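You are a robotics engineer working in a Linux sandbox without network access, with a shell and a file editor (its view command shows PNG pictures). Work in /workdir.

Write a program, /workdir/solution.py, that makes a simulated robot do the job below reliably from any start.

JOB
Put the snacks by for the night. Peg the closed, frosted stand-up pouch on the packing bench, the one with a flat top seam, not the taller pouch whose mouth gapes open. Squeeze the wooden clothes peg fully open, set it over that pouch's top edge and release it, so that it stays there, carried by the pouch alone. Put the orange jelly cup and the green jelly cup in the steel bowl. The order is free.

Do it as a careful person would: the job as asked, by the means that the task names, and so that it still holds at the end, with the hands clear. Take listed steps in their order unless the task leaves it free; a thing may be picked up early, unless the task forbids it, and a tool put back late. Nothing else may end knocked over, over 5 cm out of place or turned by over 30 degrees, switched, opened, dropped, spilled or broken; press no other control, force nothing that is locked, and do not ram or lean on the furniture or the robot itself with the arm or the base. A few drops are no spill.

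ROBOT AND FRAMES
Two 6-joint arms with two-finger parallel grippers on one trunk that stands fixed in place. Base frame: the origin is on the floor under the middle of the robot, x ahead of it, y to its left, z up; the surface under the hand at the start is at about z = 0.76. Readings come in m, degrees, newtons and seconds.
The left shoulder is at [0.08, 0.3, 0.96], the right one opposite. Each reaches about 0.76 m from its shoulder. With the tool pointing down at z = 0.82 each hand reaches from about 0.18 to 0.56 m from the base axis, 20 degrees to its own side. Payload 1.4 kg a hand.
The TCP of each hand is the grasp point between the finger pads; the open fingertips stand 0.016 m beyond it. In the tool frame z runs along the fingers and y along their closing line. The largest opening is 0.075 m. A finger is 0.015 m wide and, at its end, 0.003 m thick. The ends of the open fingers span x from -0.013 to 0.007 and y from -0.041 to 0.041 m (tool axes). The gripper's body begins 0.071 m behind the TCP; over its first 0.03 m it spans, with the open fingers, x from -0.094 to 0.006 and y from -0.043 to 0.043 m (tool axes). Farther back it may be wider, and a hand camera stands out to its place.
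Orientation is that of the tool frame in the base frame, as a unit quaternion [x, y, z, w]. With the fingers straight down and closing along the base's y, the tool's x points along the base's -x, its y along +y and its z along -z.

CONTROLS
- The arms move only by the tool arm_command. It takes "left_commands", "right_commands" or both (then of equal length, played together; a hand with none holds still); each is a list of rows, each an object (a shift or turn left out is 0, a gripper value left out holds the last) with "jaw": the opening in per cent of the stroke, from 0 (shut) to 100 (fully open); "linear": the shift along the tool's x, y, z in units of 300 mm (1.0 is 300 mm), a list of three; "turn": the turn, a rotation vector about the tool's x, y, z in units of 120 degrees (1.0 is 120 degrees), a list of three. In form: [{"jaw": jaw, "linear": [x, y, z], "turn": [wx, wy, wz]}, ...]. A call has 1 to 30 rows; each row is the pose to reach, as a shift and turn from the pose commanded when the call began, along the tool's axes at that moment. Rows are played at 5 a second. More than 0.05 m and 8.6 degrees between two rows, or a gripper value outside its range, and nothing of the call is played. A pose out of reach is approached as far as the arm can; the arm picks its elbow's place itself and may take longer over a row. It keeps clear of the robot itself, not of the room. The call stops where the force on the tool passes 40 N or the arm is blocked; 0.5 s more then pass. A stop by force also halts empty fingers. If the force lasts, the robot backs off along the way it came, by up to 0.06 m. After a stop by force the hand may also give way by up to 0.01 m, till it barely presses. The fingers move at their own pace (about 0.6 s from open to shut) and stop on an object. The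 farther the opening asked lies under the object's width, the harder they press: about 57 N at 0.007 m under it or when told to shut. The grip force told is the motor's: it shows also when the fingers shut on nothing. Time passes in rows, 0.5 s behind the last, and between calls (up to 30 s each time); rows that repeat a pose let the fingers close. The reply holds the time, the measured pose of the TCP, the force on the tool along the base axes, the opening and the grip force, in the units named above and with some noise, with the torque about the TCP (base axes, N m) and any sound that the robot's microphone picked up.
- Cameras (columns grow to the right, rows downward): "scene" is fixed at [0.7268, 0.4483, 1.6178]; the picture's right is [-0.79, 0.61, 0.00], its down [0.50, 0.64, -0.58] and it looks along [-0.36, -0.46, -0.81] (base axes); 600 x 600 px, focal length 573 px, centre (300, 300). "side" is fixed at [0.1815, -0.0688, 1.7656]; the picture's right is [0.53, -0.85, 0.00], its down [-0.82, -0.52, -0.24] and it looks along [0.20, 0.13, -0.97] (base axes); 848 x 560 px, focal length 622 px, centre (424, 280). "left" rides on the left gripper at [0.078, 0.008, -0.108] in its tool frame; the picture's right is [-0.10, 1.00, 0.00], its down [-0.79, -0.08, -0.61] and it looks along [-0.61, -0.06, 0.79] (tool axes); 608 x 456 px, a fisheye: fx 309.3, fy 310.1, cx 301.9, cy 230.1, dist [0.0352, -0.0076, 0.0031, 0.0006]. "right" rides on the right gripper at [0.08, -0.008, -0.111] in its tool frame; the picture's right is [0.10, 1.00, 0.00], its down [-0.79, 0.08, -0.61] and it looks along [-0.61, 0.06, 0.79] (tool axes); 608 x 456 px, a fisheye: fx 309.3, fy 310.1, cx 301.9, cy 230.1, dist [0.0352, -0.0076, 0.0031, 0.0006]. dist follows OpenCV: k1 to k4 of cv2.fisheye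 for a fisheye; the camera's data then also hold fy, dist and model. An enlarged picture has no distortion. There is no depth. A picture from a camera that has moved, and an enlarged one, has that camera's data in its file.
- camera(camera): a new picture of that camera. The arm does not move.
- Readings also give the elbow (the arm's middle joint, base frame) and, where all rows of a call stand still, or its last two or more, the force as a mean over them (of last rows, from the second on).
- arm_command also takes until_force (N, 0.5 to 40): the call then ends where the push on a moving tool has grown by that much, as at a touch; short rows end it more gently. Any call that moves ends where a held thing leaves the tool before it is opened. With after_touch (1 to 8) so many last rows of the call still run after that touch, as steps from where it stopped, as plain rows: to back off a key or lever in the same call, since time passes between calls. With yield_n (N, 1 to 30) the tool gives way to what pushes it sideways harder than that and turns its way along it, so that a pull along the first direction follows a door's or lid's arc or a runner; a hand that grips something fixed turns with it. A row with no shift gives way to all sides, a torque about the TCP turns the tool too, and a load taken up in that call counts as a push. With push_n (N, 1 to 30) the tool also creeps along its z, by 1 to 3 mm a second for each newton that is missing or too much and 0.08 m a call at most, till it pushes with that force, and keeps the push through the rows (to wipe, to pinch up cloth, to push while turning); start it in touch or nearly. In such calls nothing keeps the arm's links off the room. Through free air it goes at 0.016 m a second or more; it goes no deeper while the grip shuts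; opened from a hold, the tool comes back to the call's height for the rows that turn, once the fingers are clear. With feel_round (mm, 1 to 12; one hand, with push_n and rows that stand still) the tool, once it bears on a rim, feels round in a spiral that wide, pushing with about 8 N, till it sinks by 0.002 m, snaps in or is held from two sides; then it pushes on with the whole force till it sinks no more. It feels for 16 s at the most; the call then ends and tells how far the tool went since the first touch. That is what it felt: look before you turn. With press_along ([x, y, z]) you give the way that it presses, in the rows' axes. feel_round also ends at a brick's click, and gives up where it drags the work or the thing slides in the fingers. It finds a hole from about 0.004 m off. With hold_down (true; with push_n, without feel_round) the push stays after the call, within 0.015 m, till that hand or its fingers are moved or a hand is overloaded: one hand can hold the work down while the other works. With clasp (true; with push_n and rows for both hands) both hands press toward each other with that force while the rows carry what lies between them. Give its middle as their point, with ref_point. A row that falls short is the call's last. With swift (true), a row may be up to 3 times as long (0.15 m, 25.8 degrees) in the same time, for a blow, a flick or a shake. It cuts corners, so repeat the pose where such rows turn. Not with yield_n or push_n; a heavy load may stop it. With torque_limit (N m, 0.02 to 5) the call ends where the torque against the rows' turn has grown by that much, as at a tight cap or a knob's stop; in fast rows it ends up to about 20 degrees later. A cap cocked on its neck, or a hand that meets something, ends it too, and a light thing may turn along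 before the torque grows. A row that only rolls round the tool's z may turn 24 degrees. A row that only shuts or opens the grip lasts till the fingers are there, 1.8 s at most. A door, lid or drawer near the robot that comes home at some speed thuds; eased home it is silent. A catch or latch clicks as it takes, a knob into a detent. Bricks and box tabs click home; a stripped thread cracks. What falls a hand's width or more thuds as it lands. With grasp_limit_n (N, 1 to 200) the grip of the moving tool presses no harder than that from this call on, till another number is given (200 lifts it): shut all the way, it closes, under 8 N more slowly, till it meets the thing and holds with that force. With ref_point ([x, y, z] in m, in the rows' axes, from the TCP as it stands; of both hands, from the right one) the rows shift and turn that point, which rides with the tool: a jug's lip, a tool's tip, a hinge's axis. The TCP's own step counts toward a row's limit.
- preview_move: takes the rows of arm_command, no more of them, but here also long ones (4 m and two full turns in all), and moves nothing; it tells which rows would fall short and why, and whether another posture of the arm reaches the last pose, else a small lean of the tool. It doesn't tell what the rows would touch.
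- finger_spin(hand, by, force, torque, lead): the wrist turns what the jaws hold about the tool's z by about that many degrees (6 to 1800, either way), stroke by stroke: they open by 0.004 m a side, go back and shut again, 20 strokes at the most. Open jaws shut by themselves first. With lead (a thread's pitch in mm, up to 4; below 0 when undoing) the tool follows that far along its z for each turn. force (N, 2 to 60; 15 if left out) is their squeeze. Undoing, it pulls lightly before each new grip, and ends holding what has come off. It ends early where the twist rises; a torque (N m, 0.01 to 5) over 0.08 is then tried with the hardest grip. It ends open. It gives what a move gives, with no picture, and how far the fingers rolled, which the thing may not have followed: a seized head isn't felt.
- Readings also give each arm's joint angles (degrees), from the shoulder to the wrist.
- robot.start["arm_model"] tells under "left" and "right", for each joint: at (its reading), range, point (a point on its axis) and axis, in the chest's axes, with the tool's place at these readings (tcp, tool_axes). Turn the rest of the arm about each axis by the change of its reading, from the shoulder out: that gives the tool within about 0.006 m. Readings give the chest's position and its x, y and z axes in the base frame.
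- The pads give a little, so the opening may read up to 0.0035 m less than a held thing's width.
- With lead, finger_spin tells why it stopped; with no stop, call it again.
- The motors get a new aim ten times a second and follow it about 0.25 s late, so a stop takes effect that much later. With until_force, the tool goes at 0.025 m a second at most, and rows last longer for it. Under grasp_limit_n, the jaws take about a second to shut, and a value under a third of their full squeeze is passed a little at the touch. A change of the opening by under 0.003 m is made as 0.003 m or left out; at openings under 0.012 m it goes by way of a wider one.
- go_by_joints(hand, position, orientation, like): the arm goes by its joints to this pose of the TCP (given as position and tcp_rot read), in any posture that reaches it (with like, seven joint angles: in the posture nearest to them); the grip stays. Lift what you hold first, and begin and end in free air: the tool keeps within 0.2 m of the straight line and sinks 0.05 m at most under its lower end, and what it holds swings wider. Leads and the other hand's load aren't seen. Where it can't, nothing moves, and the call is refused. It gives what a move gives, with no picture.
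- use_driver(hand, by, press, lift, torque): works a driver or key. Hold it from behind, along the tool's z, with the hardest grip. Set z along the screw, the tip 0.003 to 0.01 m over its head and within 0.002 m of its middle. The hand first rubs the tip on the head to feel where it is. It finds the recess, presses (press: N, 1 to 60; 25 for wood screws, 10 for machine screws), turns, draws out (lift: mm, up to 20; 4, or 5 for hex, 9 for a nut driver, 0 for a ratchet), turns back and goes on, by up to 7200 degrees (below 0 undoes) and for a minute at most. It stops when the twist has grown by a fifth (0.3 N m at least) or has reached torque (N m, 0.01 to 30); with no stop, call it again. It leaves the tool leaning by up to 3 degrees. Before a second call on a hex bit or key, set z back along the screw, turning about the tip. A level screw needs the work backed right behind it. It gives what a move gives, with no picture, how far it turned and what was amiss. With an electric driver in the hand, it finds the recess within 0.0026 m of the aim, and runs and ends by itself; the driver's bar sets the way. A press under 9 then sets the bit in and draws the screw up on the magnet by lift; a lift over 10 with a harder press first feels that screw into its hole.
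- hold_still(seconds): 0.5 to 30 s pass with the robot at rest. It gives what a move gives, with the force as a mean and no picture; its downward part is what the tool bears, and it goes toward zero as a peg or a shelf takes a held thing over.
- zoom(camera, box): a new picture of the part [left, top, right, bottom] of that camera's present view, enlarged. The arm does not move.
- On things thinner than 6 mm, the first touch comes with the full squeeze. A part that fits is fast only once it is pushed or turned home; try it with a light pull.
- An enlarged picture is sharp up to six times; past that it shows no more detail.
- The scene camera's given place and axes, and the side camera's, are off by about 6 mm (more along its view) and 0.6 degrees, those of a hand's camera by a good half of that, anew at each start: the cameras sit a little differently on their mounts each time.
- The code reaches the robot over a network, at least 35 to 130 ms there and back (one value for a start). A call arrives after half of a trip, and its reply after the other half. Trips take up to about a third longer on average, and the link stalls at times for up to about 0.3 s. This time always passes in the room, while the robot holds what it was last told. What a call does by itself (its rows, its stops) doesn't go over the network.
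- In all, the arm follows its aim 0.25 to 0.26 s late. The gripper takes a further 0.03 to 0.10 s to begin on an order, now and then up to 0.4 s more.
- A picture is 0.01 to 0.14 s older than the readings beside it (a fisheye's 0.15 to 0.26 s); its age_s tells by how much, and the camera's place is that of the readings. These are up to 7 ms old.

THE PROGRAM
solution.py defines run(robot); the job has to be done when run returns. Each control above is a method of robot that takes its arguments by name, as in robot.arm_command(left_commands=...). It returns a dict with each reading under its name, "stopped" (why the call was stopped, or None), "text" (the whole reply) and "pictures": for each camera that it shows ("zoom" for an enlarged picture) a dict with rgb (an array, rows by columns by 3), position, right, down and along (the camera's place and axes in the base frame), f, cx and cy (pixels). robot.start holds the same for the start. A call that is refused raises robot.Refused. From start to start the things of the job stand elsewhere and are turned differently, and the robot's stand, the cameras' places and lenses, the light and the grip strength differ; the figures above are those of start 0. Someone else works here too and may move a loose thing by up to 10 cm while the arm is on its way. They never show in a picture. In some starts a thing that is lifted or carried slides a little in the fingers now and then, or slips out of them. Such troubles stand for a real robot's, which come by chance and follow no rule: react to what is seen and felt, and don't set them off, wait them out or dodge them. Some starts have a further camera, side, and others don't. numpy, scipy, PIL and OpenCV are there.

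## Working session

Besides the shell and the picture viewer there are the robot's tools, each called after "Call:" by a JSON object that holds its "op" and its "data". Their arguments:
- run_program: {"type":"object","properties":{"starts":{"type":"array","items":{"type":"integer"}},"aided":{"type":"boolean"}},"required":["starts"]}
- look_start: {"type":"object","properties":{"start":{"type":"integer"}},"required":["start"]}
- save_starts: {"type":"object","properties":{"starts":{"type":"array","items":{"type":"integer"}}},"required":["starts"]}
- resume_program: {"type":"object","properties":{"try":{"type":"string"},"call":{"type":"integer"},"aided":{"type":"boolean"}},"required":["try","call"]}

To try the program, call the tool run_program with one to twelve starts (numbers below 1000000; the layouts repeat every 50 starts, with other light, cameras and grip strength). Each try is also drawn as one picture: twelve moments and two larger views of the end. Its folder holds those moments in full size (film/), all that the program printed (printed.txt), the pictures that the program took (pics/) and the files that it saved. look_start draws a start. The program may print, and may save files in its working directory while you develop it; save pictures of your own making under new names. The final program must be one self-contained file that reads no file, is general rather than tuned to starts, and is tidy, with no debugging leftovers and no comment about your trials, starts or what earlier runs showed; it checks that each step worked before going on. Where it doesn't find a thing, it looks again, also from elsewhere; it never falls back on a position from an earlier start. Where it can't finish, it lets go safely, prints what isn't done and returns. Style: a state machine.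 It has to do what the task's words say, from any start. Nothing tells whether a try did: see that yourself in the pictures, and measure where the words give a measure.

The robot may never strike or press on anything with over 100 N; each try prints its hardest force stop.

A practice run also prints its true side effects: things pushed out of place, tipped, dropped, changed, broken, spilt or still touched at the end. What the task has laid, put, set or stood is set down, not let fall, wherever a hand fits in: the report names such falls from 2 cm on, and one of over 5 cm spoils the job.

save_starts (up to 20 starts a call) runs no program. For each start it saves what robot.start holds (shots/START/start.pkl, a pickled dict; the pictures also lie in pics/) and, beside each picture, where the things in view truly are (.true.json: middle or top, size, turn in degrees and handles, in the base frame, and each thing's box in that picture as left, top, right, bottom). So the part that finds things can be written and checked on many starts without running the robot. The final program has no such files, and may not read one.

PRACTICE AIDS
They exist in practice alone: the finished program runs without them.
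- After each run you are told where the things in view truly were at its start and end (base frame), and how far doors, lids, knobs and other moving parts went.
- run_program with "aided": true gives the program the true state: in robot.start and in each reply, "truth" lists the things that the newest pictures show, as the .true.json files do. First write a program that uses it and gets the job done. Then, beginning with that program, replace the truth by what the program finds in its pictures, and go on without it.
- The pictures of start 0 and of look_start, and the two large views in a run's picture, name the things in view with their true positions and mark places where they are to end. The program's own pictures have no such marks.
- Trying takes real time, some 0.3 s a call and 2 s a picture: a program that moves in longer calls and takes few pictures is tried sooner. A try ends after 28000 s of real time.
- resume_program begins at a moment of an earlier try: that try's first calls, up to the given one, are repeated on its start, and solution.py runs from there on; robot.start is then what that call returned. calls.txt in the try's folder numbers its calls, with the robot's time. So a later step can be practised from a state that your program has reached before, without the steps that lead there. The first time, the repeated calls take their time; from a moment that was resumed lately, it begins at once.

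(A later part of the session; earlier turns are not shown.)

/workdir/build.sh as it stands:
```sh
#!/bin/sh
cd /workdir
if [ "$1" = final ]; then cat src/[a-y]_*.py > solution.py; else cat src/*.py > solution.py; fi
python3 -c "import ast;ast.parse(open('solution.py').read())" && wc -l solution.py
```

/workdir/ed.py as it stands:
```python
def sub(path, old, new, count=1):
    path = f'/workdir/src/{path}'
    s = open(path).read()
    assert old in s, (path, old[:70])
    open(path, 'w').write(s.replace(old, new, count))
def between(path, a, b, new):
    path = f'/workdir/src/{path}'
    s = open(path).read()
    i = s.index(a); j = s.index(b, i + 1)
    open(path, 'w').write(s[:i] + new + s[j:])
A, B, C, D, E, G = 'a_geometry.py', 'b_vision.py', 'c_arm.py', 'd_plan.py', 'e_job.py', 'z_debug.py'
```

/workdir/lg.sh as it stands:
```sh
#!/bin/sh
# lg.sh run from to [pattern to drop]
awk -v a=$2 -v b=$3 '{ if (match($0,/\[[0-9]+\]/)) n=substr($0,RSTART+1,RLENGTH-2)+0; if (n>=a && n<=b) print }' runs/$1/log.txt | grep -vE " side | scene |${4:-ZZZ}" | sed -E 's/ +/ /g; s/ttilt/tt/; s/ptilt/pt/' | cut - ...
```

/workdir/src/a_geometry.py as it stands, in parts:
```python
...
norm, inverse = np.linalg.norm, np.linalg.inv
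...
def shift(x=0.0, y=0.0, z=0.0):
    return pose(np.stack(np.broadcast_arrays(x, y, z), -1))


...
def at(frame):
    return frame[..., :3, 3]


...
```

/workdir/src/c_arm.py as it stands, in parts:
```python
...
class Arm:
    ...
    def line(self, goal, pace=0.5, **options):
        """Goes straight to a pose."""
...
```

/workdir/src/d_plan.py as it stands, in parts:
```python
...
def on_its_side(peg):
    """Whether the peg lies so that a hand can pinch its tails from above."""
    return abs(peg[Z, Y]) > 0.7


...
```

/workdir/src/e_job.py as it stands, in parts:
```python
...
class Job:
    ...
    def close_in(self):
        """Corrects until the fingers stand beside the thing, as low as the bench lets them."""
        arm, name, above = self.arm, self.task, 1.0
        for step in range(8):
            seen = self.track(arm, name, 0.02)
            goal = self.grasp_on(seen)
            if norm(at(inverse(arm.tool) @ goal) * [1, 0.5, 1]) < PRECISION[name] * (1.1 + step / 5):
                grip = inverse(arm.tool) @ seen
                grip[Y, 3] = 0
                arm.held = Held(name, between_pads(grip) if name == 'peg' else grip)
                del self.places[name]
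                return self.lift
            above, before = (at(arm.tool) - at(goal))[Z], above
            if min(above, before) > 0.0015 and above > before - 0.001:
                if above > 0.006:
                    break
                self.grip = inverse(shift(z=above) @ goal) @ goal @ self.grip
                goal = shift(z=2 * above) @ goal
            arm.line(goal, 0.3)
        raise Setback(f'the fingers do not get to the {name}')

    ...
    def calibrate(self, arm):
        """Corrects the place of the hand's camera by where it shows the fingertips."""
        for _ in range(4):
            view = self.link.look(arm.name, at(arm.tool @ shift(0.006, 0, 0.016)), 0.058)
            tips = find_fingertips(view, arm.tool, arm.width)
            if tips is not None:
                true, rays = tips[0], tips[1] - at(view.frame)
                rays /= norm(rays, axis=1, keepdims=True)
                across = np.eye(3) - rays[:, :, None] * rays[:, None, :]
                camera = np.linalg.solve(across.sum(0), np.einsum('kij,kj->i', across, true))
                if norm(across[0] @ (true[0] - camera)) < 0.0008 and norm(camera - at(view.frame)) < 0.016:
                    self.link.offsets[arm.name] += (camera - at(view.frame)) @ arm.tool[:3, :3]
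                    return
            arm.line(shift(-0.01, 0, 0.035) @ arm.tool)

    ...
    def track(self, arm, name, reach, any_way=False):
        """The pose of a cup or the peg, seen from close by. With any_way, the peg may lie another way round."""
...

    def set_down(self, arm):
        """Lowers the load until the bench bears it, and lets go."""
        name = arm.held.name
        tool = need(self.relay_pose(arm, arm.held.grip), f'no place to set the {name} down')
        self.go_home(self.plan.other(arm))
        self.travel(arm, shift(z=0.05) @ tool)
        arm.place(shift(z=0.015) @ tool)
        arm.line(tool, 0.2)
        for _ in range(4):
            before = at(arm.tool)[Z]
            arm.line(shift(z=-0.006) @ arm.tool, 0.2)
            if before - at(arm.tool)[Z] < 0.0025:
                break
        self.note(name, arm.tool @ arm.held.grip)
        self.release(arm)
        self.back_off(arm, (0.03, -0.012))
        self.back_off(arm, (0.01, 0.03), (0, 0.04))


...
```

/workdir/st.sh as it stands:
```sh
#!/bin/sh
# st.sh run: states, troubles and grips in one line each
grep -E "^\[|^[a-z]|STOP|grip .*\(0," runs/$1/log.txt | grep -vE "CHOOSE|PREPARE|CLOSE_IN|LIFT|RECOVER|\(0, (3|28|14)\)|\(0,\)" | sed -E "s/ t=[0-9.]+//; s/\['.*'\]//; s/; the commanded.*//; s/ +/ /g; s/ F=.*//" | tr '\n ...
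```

Call:
{"op": "resume_program", "data": {"try": "115_start707", "call": 129, "aided": true}}

```text
start 707: the program ran to its end; ended at 705 s after 374 calls; force stops 1, the hardest at 40 N; side effects: none; picture: runs/127_start707/film.png
truly, at the start (base frame, m): clothes peg jaw middle [0.363, 0.069, 0.769], turned to -0.0 degrees (shut 0.0, open 12.0); clothes peg middle [0.367, 0.071, 0.763], turned -151.0 degrees; green wafer roll pouch middle [0.485, 0.106, 0.84], turned 63.0 degrees; jelly cup middle [0.306, 0.134, 0.771], turned -79.0 degrees; steel mixing bowl middle [0.578, -0.192, 0.805], turned -129.0 degrees; jelly cup middle [0.354, -0.072, 0.771], turned -92.0 degrees; memo pad middle [0.579, 0.28, 0.764], turned -110.0 degrees; sealer timer dial middle [0.561, -0.415, 0.791], turned to 0.0 degrees (shut 0.0, open 240.0); clear wrapper middle [0.621, 0.311, 0.76], its own corners [[0.588, 0.349, 0.76], [0.58, 0.28, 0.76], [0.655, 0.272, 0.76], [0.662, 0.341, 0.76]], 100% lying open; sealer arm middle [0.713, -0.42, 0.902], turned to -0.0 degrees (shut 0.0, open 20.0); heat sealer middle [0.73, -0.42, 0.809], turned -90.0 degrees; tea carton flap middle [0.727, 0.162, 0.768], turned to 52.0 degrees (shut 0.0, open 88.0); foil tea packet middle [0.795, 0.167, 0.77], turned 94.0 degrees; tea carton middle [0.793, 0.167, 0.772], turned 94.0 degrees
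truly, at the end (base frame, m): clothes peg jaw middle [0.429, -0.268, 0.765], turned to -0.0 degrees (shut 0.0, open 12.0); clothes peg middle [0.434, -0.274, 0.765], turned 77.0 degrees; green wafer roll pouch middle [0.485, 0.106, 0.84], turned 63.0 degrees; jelly cup middle [0.306, 0.134, 0.771], turned -79.0 degrees; steel mixing bowl middle [0.578, -0.192, 0.805], turned -129.0 degrees; jelly cup middle [0.354, -0.072, 0.771], turned -92.0 degrees; sealer timer dial middle [0.561, -0.415, 0.791], turned to 0.0 degrees (shut 0.0, open 240.0); heat sealer middle [0.73, -0.42, 0.809], turned -90.0 degrees; sealer arm middle [0.713, -0.42, 0.902], turned to -0.0 degrees (shut 0.0, open 20.0); memo pad middle [0.579, 0.28, 0.764], turned -110.0 degrees; clear wrapper middle [0.621, 0.311, 0.76], its own corners [[0.588, 0.349, 0.76], [0.58, 0.28, 0.76], [0.655, 0.272, 0.76], [0.662, 0.341, 0.76]], 100% lying open
truly, parts that move: clothes peg jaw turns from 0 (shut) to 12 (open) degrees: -0 at the start, -0 to 12 on the way, -0 at the end; sealer timer dial turns from 0 (shut) to 240 (open) degrees: 0 at the start, 0 to 0 on the way, 0 at the end; sealer arm turns from 0 (shut) to 20 (open) degrees: -0 at the start, -0 to -0 on the way, -0 at the end; tea carton flap turns from 0 (shut) to 88 (open) degrees: 52 at the start, 52 to 52 on the way, 52 at the end
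SOUND
STOP stopped in row 4 (right hand): the held thing left the tool; the commanded pose is now the measured one
SOUND
SOUND
SOUND
SOUND
SOUND
STOP stopped in row 2 (right hand): the held thing left the tool; the commanded pose is now the measured one
SOUND
SOUND
SOUND
SOUND
SOUND
SOUND
STOP stopped in row 3 (right hand): the held thing left the tool; the commanded pose is now the measured one
SOUND
SOUND
STOP stopped in row 3 (right hand): the held thing left the tool; the commanded pose is now the measured one
SOUND
SOUND
SOUND
STOP stopped in row 4 (right hand): the held thing left the tool; the commanded pose is now the measured one
SOUND
SOUND
SOUND
SOUND
SOUND
SOUND
SOUND
STOP stopped in row 1 (right hand): the force on the tool passed its limit at 40 N (the readings are from after the stop); the commanded pose is now the measured one
SOUND
STOP stopped in row 4 (right hand): the held thing left the tool; the commanded pose is now the measured one
SOUND
STOP stopped in row 2 (right hand): the held thing left the tool; the commanded pose is now the measured one
SOUND
SOUND
SOUND
SOUND
SOUND
SOUND
SOUND
SOUND
STOP stopped in row 3 (right hand): the held thing left the tool; the commanded pose is now the measured one
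SOUND
SOUND
SOUND
SOUND
STOP stopped in row 3 (right hand): the held thing left the tool; the commanded pose is now the measured one
SOUND
STOP stopped in row 3 (right hand): the held thing left the tool; the commanded pose is now the measured one
SOUND
SOUND
SOUND
END 42 90
```

```bash
cd /workdir; cat runs/127_start707/trials.txt
```

```text
0 B [ 0.1 -0.4  2.4] fz 1.7 slide 27 w 0.0 F 42 43 jaw -0.0 
1 C [-2.2  0.1  0.9] fz 1.8 slide 11 w 6.3 F 10 28 jaw 11.3 0.0063
2 D [-1.3 -0.3 -0.3] fz 2.5 slide 1 w 7.7 F 35 35 jaw 12.0 0.0106
3 A [ 3.2  1.2 -0.5] fz 2.7 slide 17 w 5.0 F 55 29 jaw 12.0 
4 B [ 1.   1.3 -2.5] fz 2.0 slide 1 w 7.9 F 55 29 jaw 12.0 
5 C [ 2.   0.3 -1.3] fz 1.8 slide 1 w 8.5 F 40 40 jaw 12.0 0.0085
6 D [-2.  -0.4  1.8] fz 0.9 slide 24 w 0.0 F 42 43 jaw -0.0 0.0115
7 A [-1.2 -0.2  0.6] fz 2.6 slide 15 w 0.0 F 42 42 jaw -0.0 
8 B [-3.1 -1.8 -1. ] fz 1.3 slide 0 w 7.4 F 55 29 jaw 12.0 
9 C [-1.1  0.8 -1.1] fz 1.7 slide 1 w 7.7 F 40 40 jaw 12.0 0.0077
10 D [ 2.  -0.8 -1. ] fz 1.4 slide 2 w 8.3 F 44 29 jaw 12.0 0.0112
11 A [-0.4  0.6  1.8] fz 2.6 slide 23 w 0.0 F 42 42 jaw -0.0 
12 B [ 2.6 -0.3  1.2] fz 3.1 slide 13 w 0.0 F 42 42 jaw -0.0 
13 C [ 0.5  1.3 -2.1] fz 1.2 slide 1 w 8.1 F 41 41 jaw 12.0 0.0081
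14 D [-4.  -0.6  1.4] fz 0.5 slide 19 w 0.0 F 0 0 jaw -0.0 0.0101
15 A [ 0.5 -0.4 -2.5] fz 1.5 slide 2 w 7.7 F 55 29 jaw 12.0 
16 B [ 1.5 -0.1  0.7] fz 2.0 slide 16 w 4.7 F 55 29 jaw 12.0 
17 C [ 0.5 -0.9  1.7] fz 2.1 slide 36 w 0.0 F 42 42 jaw -0.0 0.0085
18 D [-4.3  0.2 -1.4] fz 0.8 slide 1 w 7.2 F 41 41 jaw 12.0 0.0099
19 A [ 0.3 -0.8 -2.2] fz 2.3 slide 1 w 7.7 F 55 30 jaw 12.0 
20 B [ 2.1 -0.1  1.3] fz 1.9 slide 34 w 0.0 F 42 42 jaw -0.0 
21 C [-0.1  0.4 -2.1] fz -1.8 slide 0 w 8.5 F 42 28 jaw 12.0 0.0085
22 D [ 1.9 -0.7  0.2] fz 1.6 slide 3 w 8.1 F 39 39 jaw 12.0 0.0115
23 A [-0.1  0.9 -0.4] fz 1.6 slide 1 w 7.9 F 55 29 jaw 12.0 
24 B [-3.3 -0.3  0.3] fz -1.5 slide 31 w 0.0 F 43 42 jaw -0.0 
25 C [ 0.6 -0.3  1.6] fz 1.4 slide 19 w 7.4 F 5 0 jaw 6.9 0.0074
26 D [-2.3 -0.8  0.8] fz 2.3 slide 12 w 4.9 F 54 29 jaw 12.0 0.0113
27 A [-2.5 -1.1 -2.2] fz 1.7 slide 0 w 7.6 F 55 29 jaw 12.0 
28 B [ 2.7 -1.1  0.6] fz 0.8 slide 26 w 3.1 F 56 29 jaw 12.0 
29 C [ 3.5  0.3 -0.8] fz 1.7 slide 17 w 5.2 F 55 29 jaw 12.0 0.0052
30 D [-1.   1.3 -2.5] fz 2.8 slide 1 w 7.7 F 42 42 jaw 12.0 0.0112
31 A [1.8 1.1 0.3] fz -2.4 slide 10 w 6.3 F 55 29 jaw 12.0 
32 B [ 1.7 -0.9 -1.9] fz -1.4 slide 1 w 8.3 F 55 30 jaw 12.0 
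33 C [-1.6  0.9 -0.5] fz -2.5 slide 1 w 7.7 F 46 28 jaw 12.0 0.0077
34 D [ 2.3 -0.5  3.2] fz 2.0 slide 32 w 0.0 F 0 0 jaw -0.0 0.0097
35 A [-3.1 -0.2 -1.2] fz 2.7 slide 0 w 7.2 F 55 29 jaw 12.0 
36 B [ 3.3  0.1 -0.2] fz 1.5 slide 8 w 6.8 F 55 30 jaw 12.0 
37 C [ 0.1  0.6 -2.3] fz 3.4 slide 2 w 8.1 F 38 37 jaw 12.0 0.0081
38 D [ 0.9 -1.4  2.3] fz 1.3 slide 29 w 0.9 F 0 0 jaw -0.0 0.0113
39 A [1.6 1.2 1.8] fz -2.3 slide 42 w 0.0 F 42 42 jaw -0.0 
40 B [ 1.2  0.9 -2.2] fz 2.3 slide 1 w 7.9 F 55 29 jaw 12.0 
41 C [ 2.8 -0.2 -1.7] fz 1.9 slide 1 w 8.5 F 39 39 jaw 12.0 0.0085
```

```bash
cd /workdir && cp -r src src_old6 && cat > p1.py <<'E'
from ed import *
sub(E, '''                grip = inverse(arm.tool) @ seen
                grip[Y, 3] = 0
''', '''                if name == 'peg' and on_its_side(seen):  # pinched by the mere fingertips, it would be shot out
                    arm.line(shift(z=self.touch_down(arm, 0.004)) @ arm.tool, 0.2)
                    seen = self.track(arm, name, 0.02)
                grip = inverse(arm.tool) @ seen
                grip[Y, 3] = 0
''')
sub(E, '''        for _ in range(4):
            before = at(arm.tool)[Z]
            arm.line(shift(z=-0.006) @ arm.tool, 0.2)
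            if before - at(arm.tool)[Z] < 0.0025:
                break
''', '''        self.touch_down(arm, 0.006)
''')
sub(E, '''    def set_down(self, arm):
''', '''    def touch_down(self, arm, step):
        """Lowers the hand step by step until the bench stops it. Returns how far the last step fell short."""
        for _ in range(4):
            goal = shift(z=-step) @ arm.tool
            arm.line(goal, 0.2)
            short = (at(arm.tool) - at(goal))[Z]
            if short > 0.58 * step:
                break
        return short

    def set_down(self, arm):
''')
E
python3 p1.py; echo peg > todo.txt; rm -f drop.txt; mv noside.txt noside.off; ./build.sh
```

```text
1944 solution.py
```

Call:
{"op": "run_program", "data": {"starts": [33,30,707,29], "aided": true}}

```text
start 33: the program ran to its end; ended at 280 s after 143 calls; force stops 0; side effects: none; picture: runs/128_start33/film.png
truly, at the start (base frame, m): clothes peg jaw middle [0.445, -0.047, 0.769], turned to -0.0 degrees (shut 0.0, open 12.0); clothes peg middle [0.448, -0.043, 0.763], turned -130.0 degrees; green wafer roll pouch middle [0.628, 0.034, 0.84], turned -161.0 degrees; jelly cup middle [0.456, 0.035, 0.771], turned -52.0 degrees; steel mixing bowl middle [0.636, -0.24, 0.805], turned -106.0 degrees; jelly cup middle [0.361, -0.039, 0.771], turned 25.0 degrees; sealer timer dial middle [0.611, -0.415, 0.791], turned to 0.0 degrees (shut 0.0, open 240.0); memo pad middle [0.629, 0.28, 0.764], turned -110.0 degrees; clear wrapper middle [0.671, 0.311, 0.76], its own corners [[0.638, 0.349, 0.76], [0.63, 0.28, 0.76], [0.705, 0.272, 0.76], [0.712, 0.341, 0.76]], 100% lying open; sealer arm middle [0.763, -0.42, 0.902], turned to -0.0 degrees (shut 0.0, open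 20.0); heat sealer middle [0.78, -0.42, 0.809], turned -90.0 degrees; tea carton flap middle [0.777, 0.162, 0.768], turned to 52.0 degrees (shut 0.0, open 88.0)
truly, at the end (base frame, m): clothes peg jaw middle [0.611, 0.027, 0.949], turned to 7.2 degrees (shut 0.0, open 12.0); clothes peg middle [0.614, 0.021, 0.953], turned -161.0 degrees; green wafer roll pouch middle [0.628, 0.034, 0.84], turned -161.0 degrees; jelly cup middle [0.456, 0.035, 0.771], turned -52.0 degrees; steel mixing bowl middle [0.636, -0.24, 0.805], turned -106.0 degrees; jelly cup middle [0.361, -0.039, 0.771], turned 25.0 degrees; sealer timer dial middle [0.611, -0.415, 0.791], turned to 0.0 degrees (shut 0.0, open 240.0); memo pad middle [0.629, 0.28, 0.764], turned -110.0 degrees; clear wrapper middle [0.671, 0.311, 0.76], its own corners [[0.638, 0.349, 0.76], [0.63, 0.28, 0.76], [0.705, 0.272, 0.76], [0.712, 0.341, 0.76]], 100% lying open; sealer arm middle [0.763, -0.42, 0.902], turned to -0.0 degrees (shut 0.0, open 20.0)
truly, parts that move: clothes peg jaw turns from 0 (shut) to 12 (open) degrees: -0 at the start, -0 to 12 on the way, 7.2 at the end; sealer timer dial turns from 0 (shut) to 240 (open) degrees: 0 at the start, 0 to 0 on the way, 0 at the end; sealer arm turns from 0 (shut) to 20 (open) degrees: -0 at the start, -0 to -0 on the way, -0 at the end; tea carton flap turns from 0 (shut) to 88 (open) degrees: 52 at the start, 52 to 52 on the way, 52 at the end
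All done.

start 30: the program ran to its end; ended at 384 s after 182 calls; force stops 0; side effects: none; picture: runs/128_start30/film.png
truly, at the start (base frame, m): clothes peg jaw middle [0.409, -0.067, 0.769], turned to -0.0 degrees (shut 0.0, open 12.0); clothes peg middle [0.406, -0.071, 0.763], turned 48.0 degrees; green wafer roll pouch middle [0.443, 0.075, 0.84], turned 144.0 degrees; jelly cup middle [0.328, 0.249, 0.771], turned 53.0 degrees; steel mixing bowl middle [0.651, -0.108, 0.805], turned -85.0 degrees; jelly cup middle [0.299, -0.085, 0.771], turned 170.0 degrees; memo pad middle [0.529, 0.28, 0.764], turned -110.0 degrees; sealer timer dial middle [0.511, -0.415, 0.791], turned to 0.0 degrees (shut 0.0, open 240.0); clear wrapper middle [0.571, 0.311, 0.76], its own corners [[0.538, 0.349, 0.76], [0.53, 0.28, 0.76], [0.605, 0.272, 0.76], [0.612, 0.341, 0.76]], 100% lying open; sealer arm middle [0.663, -0.42, 0.902], turned to -0.0 degrees (shut 0.0, open 20.0); heat sealer middle [0.68, -0.42, 0.809], turned -90.0 degrees; tea carton flap middle [0.677, 0.162, 0.768], turned to 52.0 degrees (shut 0.0, open 88.0); foil tea packet middle [0.745, 0.167, 0.77], turned 94.0 degrees; tea carton middle [0.743, 0.167, 0.772], turned 94.0 degrees; spiral biscuit middle [0.802, 0.413, 0.791], turned 128.0 degrees; spiral biscuit middle [0.807, 0.387, 0.777], turned 137.0 degrees
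truly, at the end (base frame, m): clothes peg jaw middle [0.404, 0.092, 0.95], turned to 5.4 degrees (shut 0.0, open 12.0); clothes peg middle [0.409, 0.096, 0.955], turned 112.0 degrees; green wafer roll pouch middle [0.443, 0.075, 0.84], turned 144.0 degrees; jelly cup middle [0.328, 0.249, 0.771], turned 53.0 degrees; steel mixing bowl middle [0.651, -0.108, 0.805], turned -85.0 degrees; jelly cup middle [0.299, -0.085, 0.771], turned 170.0 degrees; sealer timer dial middle [0.511, -0.415, 0.791], turned to 0.0 degrees (shut 0.0, open 240.0); memo pad middle [0.529, 0.28, 0.764], turned -110.0 degrees; sealer arm middle [0.663, -0.42, 0.902], turned to -0.0 degrees (shut 0.0, open 20.0); clear wrapper middle [0.571, 0.311, 0.76], its own corners [[0.538, 0.349, 0.76], [0.53, 0.28, 0.76], [0.605, 0.272, 0.76], [0.612, 0.341, 0.76]], 100% lying open; heat sealer middle [0.68, -0.42, 0.809], turned -90.0 degrees
truly, parts that move: clothes peg jaw turns from 0 (shut) to 12 (open) degrees: -0 at the start, -0 to 12 on the way, 5.4 at the end; sealer timer dial turns from 0 (shut) to 240 (open) degrees: 0 at the start, 0 to 0 on the way, 0 at the end; sealer arm turns from 0 (shut) to 20 (open) degrees: -0 at the start, -0 to -0 on the way, -0 at the end; tea carton flap turns from 0 (shut) to 88 (open) degrees: 52 at the start, 52 to 52 on the way, 52 at the end
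feel_edge: the pouch is not where it was
All done.

start 707: the program ran to its end; ended at 251 s after 130 calls; force stops 0; side effects: none; picture: runs/128_start707/film.png
truly, at the start (base frame, m): clothes peg jaw middle [0.363, 0.069, 0.769], turned to -0.0 degrees (shut 0.0, open 12.0); clothes peg middle [0.367, 0.071, 0.763], turned -151.0 degrees; green wafer roll pouch middle [0.485, 0.106, 0.84], turned 63.0 degrees; jelly cup middle [0.306, 0.134, 0.771], turned -79.0 degrees; steel mixing bowl middle [0.578, -0.192, 0.805], turned -129.0 degrees; jelly cup middle [0.354, -0.072, 0.771], turned -92.0 degrees; memo pad middle [0.579, 0.28, 0.764], turned -110.0 degrees; sealer timer dial middle [0.561, -0.415, 0.791], turned to 0.0 degrees (shut 0.0, open 240.0); clear wrapper middle [0.621, 0.311, 0.76], its own corners [[0.588, 0.349, 0.76], [0.58, 0.28, 0.76], [0.655, 0.272, 0.76], [0.662, 0.341, 0.76]], 100% lying open; sealer arm middle [0.713, -0.42, 0.902], turned to -0.0 degrees (shut 0.0, open 20.0); heat sealer middle [0.73, -0.42, 0.809], turned -90.0 degrees; tea carton flap middle [0.727, 0.162, 0.768], turned to 52.0 degrees (shut 0.0, open 88.0); foil tea packet middle [0.795, 0.167, 0.77], turned 94.0 degrees; tea carton middle [0.793, 0.167, 0.772], turned 94.0 degrees
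truly, at the end (base frame, m): clothes peg jaw middle [0.481, 0.091, 0.949], turned to 6.4 degrees (shut 0.0, open 12.0); clothes peg middle [0.475, 0.095, 0.954], turned -137.0 degrees; green wafer roll pouch middle [0.485, 0.106, 0.84], turned 62.0 degrees; jelly cup middle [0.306, 0.134, 0.771], turned -79.0 degrees; steel mixing bowl middle [0.578, -0.192, 0.805], turned -129.0 degrees; jelly cup middle [0.354, -0.072, 0.771], turned -92.0 degrees; sealer timer dial middle [0.561, -0.415, 0.791], turned to 0.0 degrees (shut 0.0, open 240.0); memo pad middle [0.579, 0.28, 0.764], turned -110.0 degrees; sealer arm middle [0.713, -0.42, 0.902], turned to -0.0 degrees (shut 0.0, open 20.0); clear wrapper middle [0.621, 0.311, 0.76], its own corners [[0.588, 0.349, 0.76], [0.58, 0.28, 0.76], [0.655, 0.272, 0.76], [0.662, 0.341, 0.76]], 100% lying open
truly, parts that move: clothes peg jaw turns from 0 (shut) to 12 (open) degrees: -0 at the start, -0 to 12 on the way, 6.4 at the end; sealer timer dial turns from 0 (shut) to 240 (open) degrees: 0 at the start, 0 to 0 on the way, 0 at the end; sealer arm turns from 0 (shut) to 20 (open) degrees: -0 at the start, -0 to -0 on the way, -0 at the end; tea carton flap turns from 0 (shut) to 88 (open) degrees: 52 at the start, 52 to 52 on the way, 52 at the end
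All done.

start 29: the program ran to its end; ended at 295 s after 163 calls; force stops 0; side effects: none; picture: runs/128_start29/film.png
truly, at the start (base frame, m): clothes peg jaw middle [0.398, -0.044, 0.769], turned to -0.0 degrees (shut 0.0, open 12.0); clothes peg middle [0.396, -0.04, 0.763], turned -62.0 degrees; green wafer roll pouch middle [0.479, 0.185, 0.84], turned -100.0 degrees; jelly cup middle [0.364, 0.209, 0.771], turned -136.0 degrees; steel mixing bowl middle [0.585, -0.189, 0.805], turned 85.0 degrees; jelly cup middle [0.364, -0.137, 0.771], turned 3.0 degrees; memo pad middle [0.579, 0.28, 0.764], turned -110.0 degrees; sealer timer dial middle [0.561, -0.415, 0.791], turned to 0.0 degrees (shut 0.0, open 240.0); clear wrapper middle [0.621, 0.311, 0.76], its own corners [[0.588, 0.349, 0.76], [0.58, 0.28, 0.76], [0.655, 0.272, 0.76], [0.662, 0.341, 0.76]], 100% lying open; sealer arm middle [0.713, -0.42, 0.902], turned to -0.0 degrees (shut 0.0, open 20.0); heat sealer middle [0.73, -0.42, 0.809], turned -90.0 degrees; tea carton flap middle [0.727, 0.162, 0.768], turned to 52.0 degrees (shut 0.0, open 88.0); foil tea packet middle [0.795, 0.167, 0.77], turned 94.0 degrees; tea carton middle [0.793, 0.167, 0.772], turned 94.0 degrees
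truly, at the end (base frame, m): clothes peg jaw middle [0.473, 0.142, 0.949], turned to 6.4 degrees (shut 0.0, open 12.0); clothes peg middle [0.48, 0.141, 0.953], turned 141.0 degrees; green wafer roll pouch middle [0.479, 0.185, 0.84], turned -100.0 degrees; jelly cup middle [0.364, 0.209, 0.771], turned -136.0 degrees; steel mixing bowl middle [0.585, -0.189, 0.805], turned 85.0 degrees; jelly cup middle [0.364, -0.137, 0.771], turned 3.0 degrees; sealer timer dial middle [0.561, -0.415, 0.791], turned to 0.0 degrees (shut 0.0, open 240.0); memo pad middle [0.579, 0.28, 0.764], turned -110.0 degrees; sealer arm middle [0.713, -0.42, 0.902], turned to -0.0 degrees (shut 0.0, open 20.0); clear wrapper middle [0.621, 0.311, 0.76], its own corners [[0.588, 0.349, 0.76], [0.58, 0.28, 0.76], [0.655, 0.272, 0.76], [0.662, 0.341, 0.76]], 100% lying open
truly, parts that move: clothes peg jaw turns from 0 (shut) to 12 (open) degrees: -0 at the start, -0 to 12 on the way, 6.4 at the end; sealer timer dial turns from 0 (shut) to 240 (open) degrees: 0 at the start, 0 to 0 on the way, 0 at the end; sealer arm turns from 0 (shut) to 20 (open) degrees: -0 at the start, -0 to -0 on the way, -0 at the end; tea carton flap turns from 0 (shut) to 88 (open) degrees: 52 at the start, 52 to 52 on the way, 52 at the end
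hover: the right arm cannot reach
All done.
```

```bash
cd /workdir; for s in 33 30 707 29; do ./st.sh 128_start$s; n=$(grep -E "LIFT" runs/128_start$s/log.txt | tail -1 | sed -E 's/\[([0-9]+)\].*/\1/'); ./lg.sh 128_start$s $((n-6)) $((n+6)) | awk '!/#[0-9]+ /|| !s[$1]++' | sed -E 's/at \[.*intool/intool/'; grep -A1 -E "HOVER" -A5 runs/128_start$s/log.txt | grep intool | head -1 | sed -E 's/at \[.*intool/intool/'; done
```

```text
[9] INSPECT None|[20] TAKE right| [32] grip right (0, 200) -> 0.009|[33] RELAY right|[48] INSPECT right|[57] TAKE right| [71] grip right (0, 200) -> 0.008|[76] APPROACH right|[78] HOVER right|[94] FEEL_EDGE right|[109] STRADDLE right|[114] EASE right|[119] STRADDLE right|[134] EASE right| [136] grip right (0, 6) -> 0.0095|[136] LET_GO right|[139] CHECK_PEG right|
 [64] #64 right peg q=0.99 intool [14.1 -2.3 44.2] up [-1.1 57.3 0.2]
 [65] line right left [ 0.4 0.4 0.9 -0.1 0.1 -0.2] F=[-1.5, -1.1, 2.1] w=0.0279
 [66] #67 right peg q=0.99 intool [13.6 0.4 25.1] up [-2.6 57.2 1.2]
 [67] line right left [-1.3 1. 1.9 -0.2 -0. -0. ] F=[-2.9, -1.2, 4.0] w=0.0279
 [68] line right left [-1.9 0.2 3.4 -0. -0.1 -0.1] F=[-3.9, -1.3, 3.1] w=0.0279
 [69] line right left [ 1.6 -0.4 -3. 0.2 0. 0. ] F=[0.8, 1.2, 0.5] w=0.0279
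 [70] #70 right peg q=0.99 intool [14.2 1.5 23.8] up [-2.6 57.2 1.4]
[70] t=105.0 LIFT ['peg'] right
 SOUND ['heard: thud']
 [71] grip right (0, 200) -> 0.008 F=51.8 z=763.6
 [72] grip right (0, 28) -> 0.0084 F=27.3 z=763.5
 [73] grip right (0,) -> 0.008 F=51.9 z=763.5
 [74] grip right (0, 28) -> 0.0084 F=28.3 z=763.6
 [75] grip right (0, 3) -> 0.0115 F=7.0 z=763.7
 [76] line right left [ 1.7 -0.8 -6.8 0.4 -0.3 0.5] F=[0.9, -0.9, -2.1] w=0.0115
[76] t=115.3 APPROACH ['peg'] right
  [82] #73 right peg q=0.90 intool [15.8 -0.1 23.9] up [-57.2  -2.7  -0.7]
[9] INSPECT None|[18] TAKE left|[22] TAKE right|[26] TAKE left| [40] grip left (0, 200) -> 0.0089|[41] RELAY left|[56] INSPECT left|[65] TAKE left| [79] grip left (0, 200) -> 0.0065|[84] APPROACH left|[86] HOVER left|[105] FEEL_EDGE left|feel_edge: the pouch is not where it was|[113] APPROACH left|[114] HOVER left|[127] FEEL_EDGE left|[142] STRADDLE left|[157] EASE left|[162] STRADDLE left|[173] EASE left| [175] grip left (0, 6) -> 0.0082|[175] LET_GO left|[178] CHECK_PEG left|
 [72] line left left [-1.4 0.6 0.2 0. -0.2 -0. ] F=[-2.7, 7.7, 1.0] w=0.0278
 [73] #72 left peg q=0.98 intool [12.2 0.8 25.6] up [-2. 57.2 3. ]
 [74] line left left [ 0.8 -1.4 -0.2 -0. -0.2 0.1] F=[1.2, -3.2, 1.5] w=0.0278
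 [75] #75 left peg q=0.98 intool [13. 0.3 23.5] up [-2. 57.2 2.9]
 [76] line left left [-1.9 0.3 3.2 -0. -0.3 0.1] F=[1.3, -5.6, 2.9] w=0.0278
 [77] line left left [ 1.9 -0.4 -1. -0. 0.1 0.1] F=[0.2, 2.2, 0.8] w=0.0278
 [78] #78 left peg q=0.98 intool [13.4 0.6 25.4] up [-2.5 57.2 3. ]
[78] t=136.3 LIFT ['peg'] left
 SOUND ['heard: thud']
 [79] grip left (0, 200) -> 0.0065 F=53.8 z=773.1
 [80] grip left (0, 28) -> 0.0067 F=28.9 z=774.8
 [81] grip left (0,) -> 0.0065 F=53.8 z=776.3
 [82] grip left (0, 28) -> 0.0067 F=28.3 z=776.4
 [83] grip left (0, 3) -> 0.0103 F=7.6 z=776.3
 [84] line left left [ 3.9 3.4 -10.4 -0.6 0.4 -0.5] F=[2.4, -5.2, -0.6] w=0.0108
[84] t=145.8 APPROACH ['peg'] left
  [90] #81 left peg q=0.92 intool [19.8 -1.1 34.4] up [-57.2  -2.8  -1.5]
[9] INSPECT None|[18] TAKE right| [33] grip left (0, 200) -> 0.0092|[34] RELAY left|[54] INSPECT left|[64] TAKE right| [78] grip right (0, 200) -> 0.0079|[83] APPROACH right|[85] HOVER right|[97] FEEL_EDGE right|[114] STRADDLE right|[121] EASE right| [123] grip right (0, 6) -> 0.0095|[123] LET_GO right|[126] CHECK_PEG right|
 [71] #57 right peg q=0.97 intool [15.1 -0. 44.4] up [-3.8 57.1 2.5]
 [72] line right left [-0.6 0.7 0.7 -0.3 -0.1 0.2] F=[-1.1, -1.2, 2.1] w=0.0275
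 [73] #60 right peg q=0.98 intool [13.1 1.7 26.2] up [-3.9 57.1 2.4]
 [74] line right left [-0.8 0.5 1.3 -0.1 -0.1 -0.1] F=[-0.6, 0.0, 3.6] w=0.0275
 [75] line right left [-2. 0. 3.2 -0.1 -0.1 -0. ] F=[-1.9, -1.5, 6.0] w=0.0274
 [76] line right left [ 1.6 -0.1 -2.9 0. -0. -0. ] F=[0.6, -1.3, -1.0] w=0.0275
 [77] #63 right peg q=0.98 intool [14.5 2.5 23.9] up [-4.8 57.1 1.3]
[77] t=120.3 LIFT ['peg'] right
 SOUND ['heard: thud']
 [78] grip right (0, 200) -> 0.0079 F=55.2 z=756.2
 [79] grip right (0, 28) -> 0.0083 F=29.0 z=756.0
 [80] grip right (0,) -> 0.0079 F=54.4 z=755.9
 [81] grip right (0, 28) -> 0.0083 F=28.5 z=755.7
 [82] grip right (0, 3) -> 0.0113 F=7.0 z=755.9
 [83] line right left [ 1.9 1.6 -2.4 -0.3 0.2 0. ] F=[-1.3, 1.1, -2.9] w=0.0115
[83] t=130.1 APPROACH ['peg'] right
  [89] #66 right peg q=1.00 intool [16.3 -0.8 25.1] up [-57.2  -2.6   0.7]
[15] INSPECT None|[25] TAKE right| [38] grip right (0, 200) -> 0.0088|[39] RELAY right|[53] INSPECT right|[63] TAKE right| [78] grip right (0, 200) -> 0.008|[83] APPROACH right|[85] HOVER right|hover: the right arm cannot reach|[103] APPROACH right|[104] HOVER right|[120] FEEL_EDGE right|[143] STRADDLE right|[154] EASE right| [156] grip right (0, 6) -> 0.0072|[156] LET_GO right|[159] CHECK_PEG right|
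 [71] line right left [-1.1 -2.1 -1.3 0.5 -0.2 0.2] F=[-1.5, -2.4, 3.3] w=0.028
 [72] #69 right peg q=0.99 intool [11.6 -2.5 24.7] up [-2.4 57.2 2.1]
 [73] line right left [-0.1 -1. 0.3 0.3 -0.2 0.4] F=[-2.1, -4.6, 1.3] w=0.028
 [74] #72 right peg q=0.99 intool [12.2 -1.1 24.7] up [-2.7 57.2 2.8]
 [75] line right left [-1.5 0.2 3.5 -0. -0.1 -0. ] F=[-2.3, -5.3, 3.7] w=0.028
 [76] line right left [ 1.5 0.4 -2.9 -0.1 -0. 0.3] F=[0.7, 2.5, -1.4] w=0.028
 [77] #75 right peg q=0.99 intool [12.3 -0.3 24.6] up [-2.9 57.1 2.9]
[77] t=105.5 LIFT ['peg'] right
 SOUND ['heard: thud']
 [78] grip right (0, 200) -> 0.008 F=50.7 z=761.9
 [79] grip right (0, 28) -> 0.008 F=31.7 z=761.8
 [80] grip right (0,) -> 0.008 F=49.6 z=761.8
 [81] grip right (0, 28) -> 0.008 F=31.0 z=762.0
 [82] grip right (0, 3) -> 0.0116 F=7.1 z=762.0
 [83] line right left [ 1.9 -0.4 -4.7 -0. -0.1 -0.4] F=[0.6, 0.9, -2.0] w=0.0116
[83] t=114.9 APPROACH ['peg'] right
  [89] #78 right peg q=0.98 intool [18.4  1.9 32.4] up [-57.2  -3.1   0.1]
```

```bash
cd /workdir; ls; cat todo.txt; grep -n "touch_down" -r src; wc -l src/*.py
```

```text
__pycache__
build.sh
dev.py
e1.py
e10.py
e11.py
e12.py
e13.py
e14.py
e15.py
e16.py
e17.py
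e18.py
e19.py
e2.py
e3.py
e4.py
e5.py
e6.py
e7.py
e8.py
e9.py
ed.py
exp.sh
exp_head.py
expo.pkl
final_126.py
fits.pkl
hovers.pkl
kin.py
lab.py
lg.sh
lint.py
lying.pkl
mode.txt
mont.py
mouth.py
noside.off
o1.txt
o2.txt
orient.pkl
orient2.pkl
orient3.pkl
p1.py
pics
rings.pkl
runs
shots
show.py
solution.py
src
src_old1
src_old2
src_old3
src_old4
src_old5
src_old6
st.sh
start0
strip.py
t1.py
t10.py
t11.py
t12.py
t13.py
t14.py
t15.py
t16.py
t17.py
t18.py
t19.py
t2.py
t20.py
t21.py
t22.py
t23.py
t24.py
t25.py
t26.py
t27.py
t28.py
t29.py
t3.py
t30.py
t31.py
t32.py
t33.py
t34.py
t35.py
t36.py
t4.py
t40.py
t41.py
t42.py
t43.py
t44.py
t45.py
t46.py
t47.py
t48.py
t49.py
t5.py
t50.py
t51.py
t52.py
t53.py
t54.py
t55.py
t56.py
t57.py
t58.py
t59.py
t6.py
t60.py
t61.py
t62.py
t63.py
t64.py
t65.py
t66.py
t67.py
t68.py
t69.py
t7.py
t70.py
t71.py
t72.py
t73.py
t74.py
t75.py
t76.py
t77.py
t78.py
t79.py
t8.py
t80.py
t81.py
t82.py
t83.py
t9.py
tipped.pkl
todo.txt
truth.py
v
x_rel.py
x_slip.py
x_sq.py
x_stroke.py
peg
src/e_job.py:176:                    arm.line(shift(z=self.touch_down(arm, 0.004)) @ arm.tool, 0.2)
src/e_job.py:640:    def touch_down(self, arm, step):
src/e_job.py:658:        self.touch_down(arm, 0.006)
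  136 src/a_geometry.py
  461 src/b_vision.py
  235 src/c_arm.py
  294 src/d_plan.py
  666 src/e_job.py
  152 src/z_debug.py
 1944 total
```

```bash
cd /workdir; sed -n 150,215p src/e_job.py; sed -n 632,666p src/e_job.py; cat build.sh
```

```text
    def take(self):
        """Brings the open fingers near the thing under the eye of the hand's camera."""
        name = self.task
        arm, tool = self.choose_grasp()
        if tool is None:
            raise Setback(f'no hand can get at the {name}')
        self.arm, self.grip = arm, inverse(tool) @ self.places[name]
        self.plan.old_grasps.append(tool)
        self.go_home(self.plan.other(arm))
        arm.grip(OPENING[name])
        self.travel(arm, tool @ shift(z=-0.05))
        seen, meant = self.track(arm, name, 0.06, any_way=name == 'peg'), tool @ self.grip
        if apart(seen, meant) > 0.03 or norm(untwist(inverse(meant) @ seen)[3:]) > 45:
            return self.take
        arm.place(self.grasp_on(seen) @ shift(z=-0.05), 0.01)
        arm.place(self.grasp_on(self.track(arm, name, 0.036)) @ shift(z=-0.02), 0.003)
        return self.close_in

    def close_in(self):
        """Corrects until the fingers stand beside the thing, as low as the bench lets them."""
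        arm, name, above = self.arm, self.task, 1.0
        for step in range(8):
            seen = self.track(arm, name, 0.02)
            goal = self.grasp_on(seen)
            if norm(at(inverse(arm.tool) @ goal) * [1, 0.5, 1]) < PRECISION[name] * (1.1 + step / 5):
                if name == 'peg' and on_its_side(seen):  # pinched by the mere fingertips, it would be shot out
                    arm.line(shift(z=self.touch_down(arm, 0.004)) @ arm.tool, 0.2)
                    seen = self.track(arm, name, 0.02)
                grip = inverse(arm.tool) @ seen
                grip[Y, 3] = 0
                arm.held = Held(name, between_pads(grip) if name == 'peg' else grip)
                del self.places[name]
                return self.lift
            above, before = (at(arm.tool) - at(goal))[Z], above
            if min(above, before) > 0.0015 and above > before - 0.001:
                if above > 0.006:
                    break
                self.grip = inverse(shift(z=above) @ goal) @ goal @ self.grip
                goal = shift(z=2 * above) @ goal
            arm.line(goal, 0.3)
        raise Setback(f'the fingers do not get to the {name}')

    def lift(self):
        """Grips the thing and lifts it. A peg pinched by its tails is tried once, then carried shut."""
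        arm = self.arm
        arm.grip(0, GRIP_FORCE[self.task])
        self.feel_load(arm)
        if arm.held.by_tails:
            self.squeeze_open(arm)
            self.pinch = arm.width
            arm.grip(0, SHUT_FORCE)
        arm.line(shift(z=0.03) @ arm.tool @ shift(z=-0.015))
        self.feel_load(arm)
        self.plan.forget_tries()
        return self.deliver

    def deliver(self):
        """Decides where the thing in the hand goes."""
        arm = self.arm
        if self.task == 'peg':
            return self.approach if arm.held.by_tails else self.relay
        if arm is self.bowl_arm() or self.plan.into_bowl(arm, arm.held.grip)[0] > -2.5:
            return self.put_in_bowl
        return self.relay

    def relay(self):
        self.feel_load(arm)
        if not TAILS_OPEN[0] < width < TAILS_OPEN[1]:
            raise BadGrip('the peg is not held so that it opens well')

    def release(self, arm):
        arm.grip(RELEASE[arm.held.name])
        arm.held = None

    def touch_down(self, arm, step):
        """Lowers the hand step by step until the bench stops it. Returns how far the last step fell short."""
        for _ in range(4):
            goal = shift(z=-step) @ arm.tool
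            arm.line(goal, 0.2)
            short = (at(arm.tool) - at(goal))[Z]
            if short > 0.58 * step:
                break
        return short

    def set_down(self, arm):
        """Lowers the load until the bench bears it, and lets go."""
        name = arm.held.name
        tool = need(self.relay_pose(arm, arm.held.grip), f'no place to set the {name} down')
        self.go_home(self.plan.other(arm))
        self.travel(arm, shift(z=0.05) @ tool)
        arm.place(shift(z=0.015) @ tool)
        arm.line(tool, 0.2)
        self.touch_down(arm, 0.006)
        self.note(name, arm.tool @ arm.held.grip)
        self.release(arm)
        self.back_off(arm, (0.03, -0.012))
        self.back_off(arm, (0.01, 0.03), (0, 0.04))


def run(robot):
    Job(robot).run()
#!/bin/sh
cd /workdir
if [ "$1" = final ]; then cat src/[a-y]_*.py > solution.py; else cat src/*.py > solution.py; fi
python3 -c "import ast;ast.parse(open('solution.py').read())" && wc -l solution.py
```

```bash
cd /workdir; sed -i 's/arm.line(shift(z=self.touch_down(arm, 0.004)) @ arm.tool, 0.2)/short = self.touch_down(arm, 0.004)\n                    arm.line(shift(z=0.4 * short) @ arm.tool, 0.2)/' src/e_job.py; sed -n 174,180p src/e_job.py; rm -f todo.txt; ./build.sh final; python3 lint.py | grep -v "no doc"; cp solution.py final_129.py
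```

```text
            if norm(at(inverse(arm.tool) @ goal) * [1, 0.5, 1]) < PRECISION[name] * (1.1 + step / 5):
                if name == 'peg' and on_its_side(seen):  # pinched by the mere fingertips, it would be shot out
                    short = self.touch_down(arm, 0.004)
                    arm.line(shift(z=0.4 * short) @ arm.tool, 0.2)
                    seen = self.track(arm, name, 0.02)
                grip = inverse(arm.tool) @ seen
                grip[Y, 3] = 0
1793 solution.py
[]
undefined set()
```

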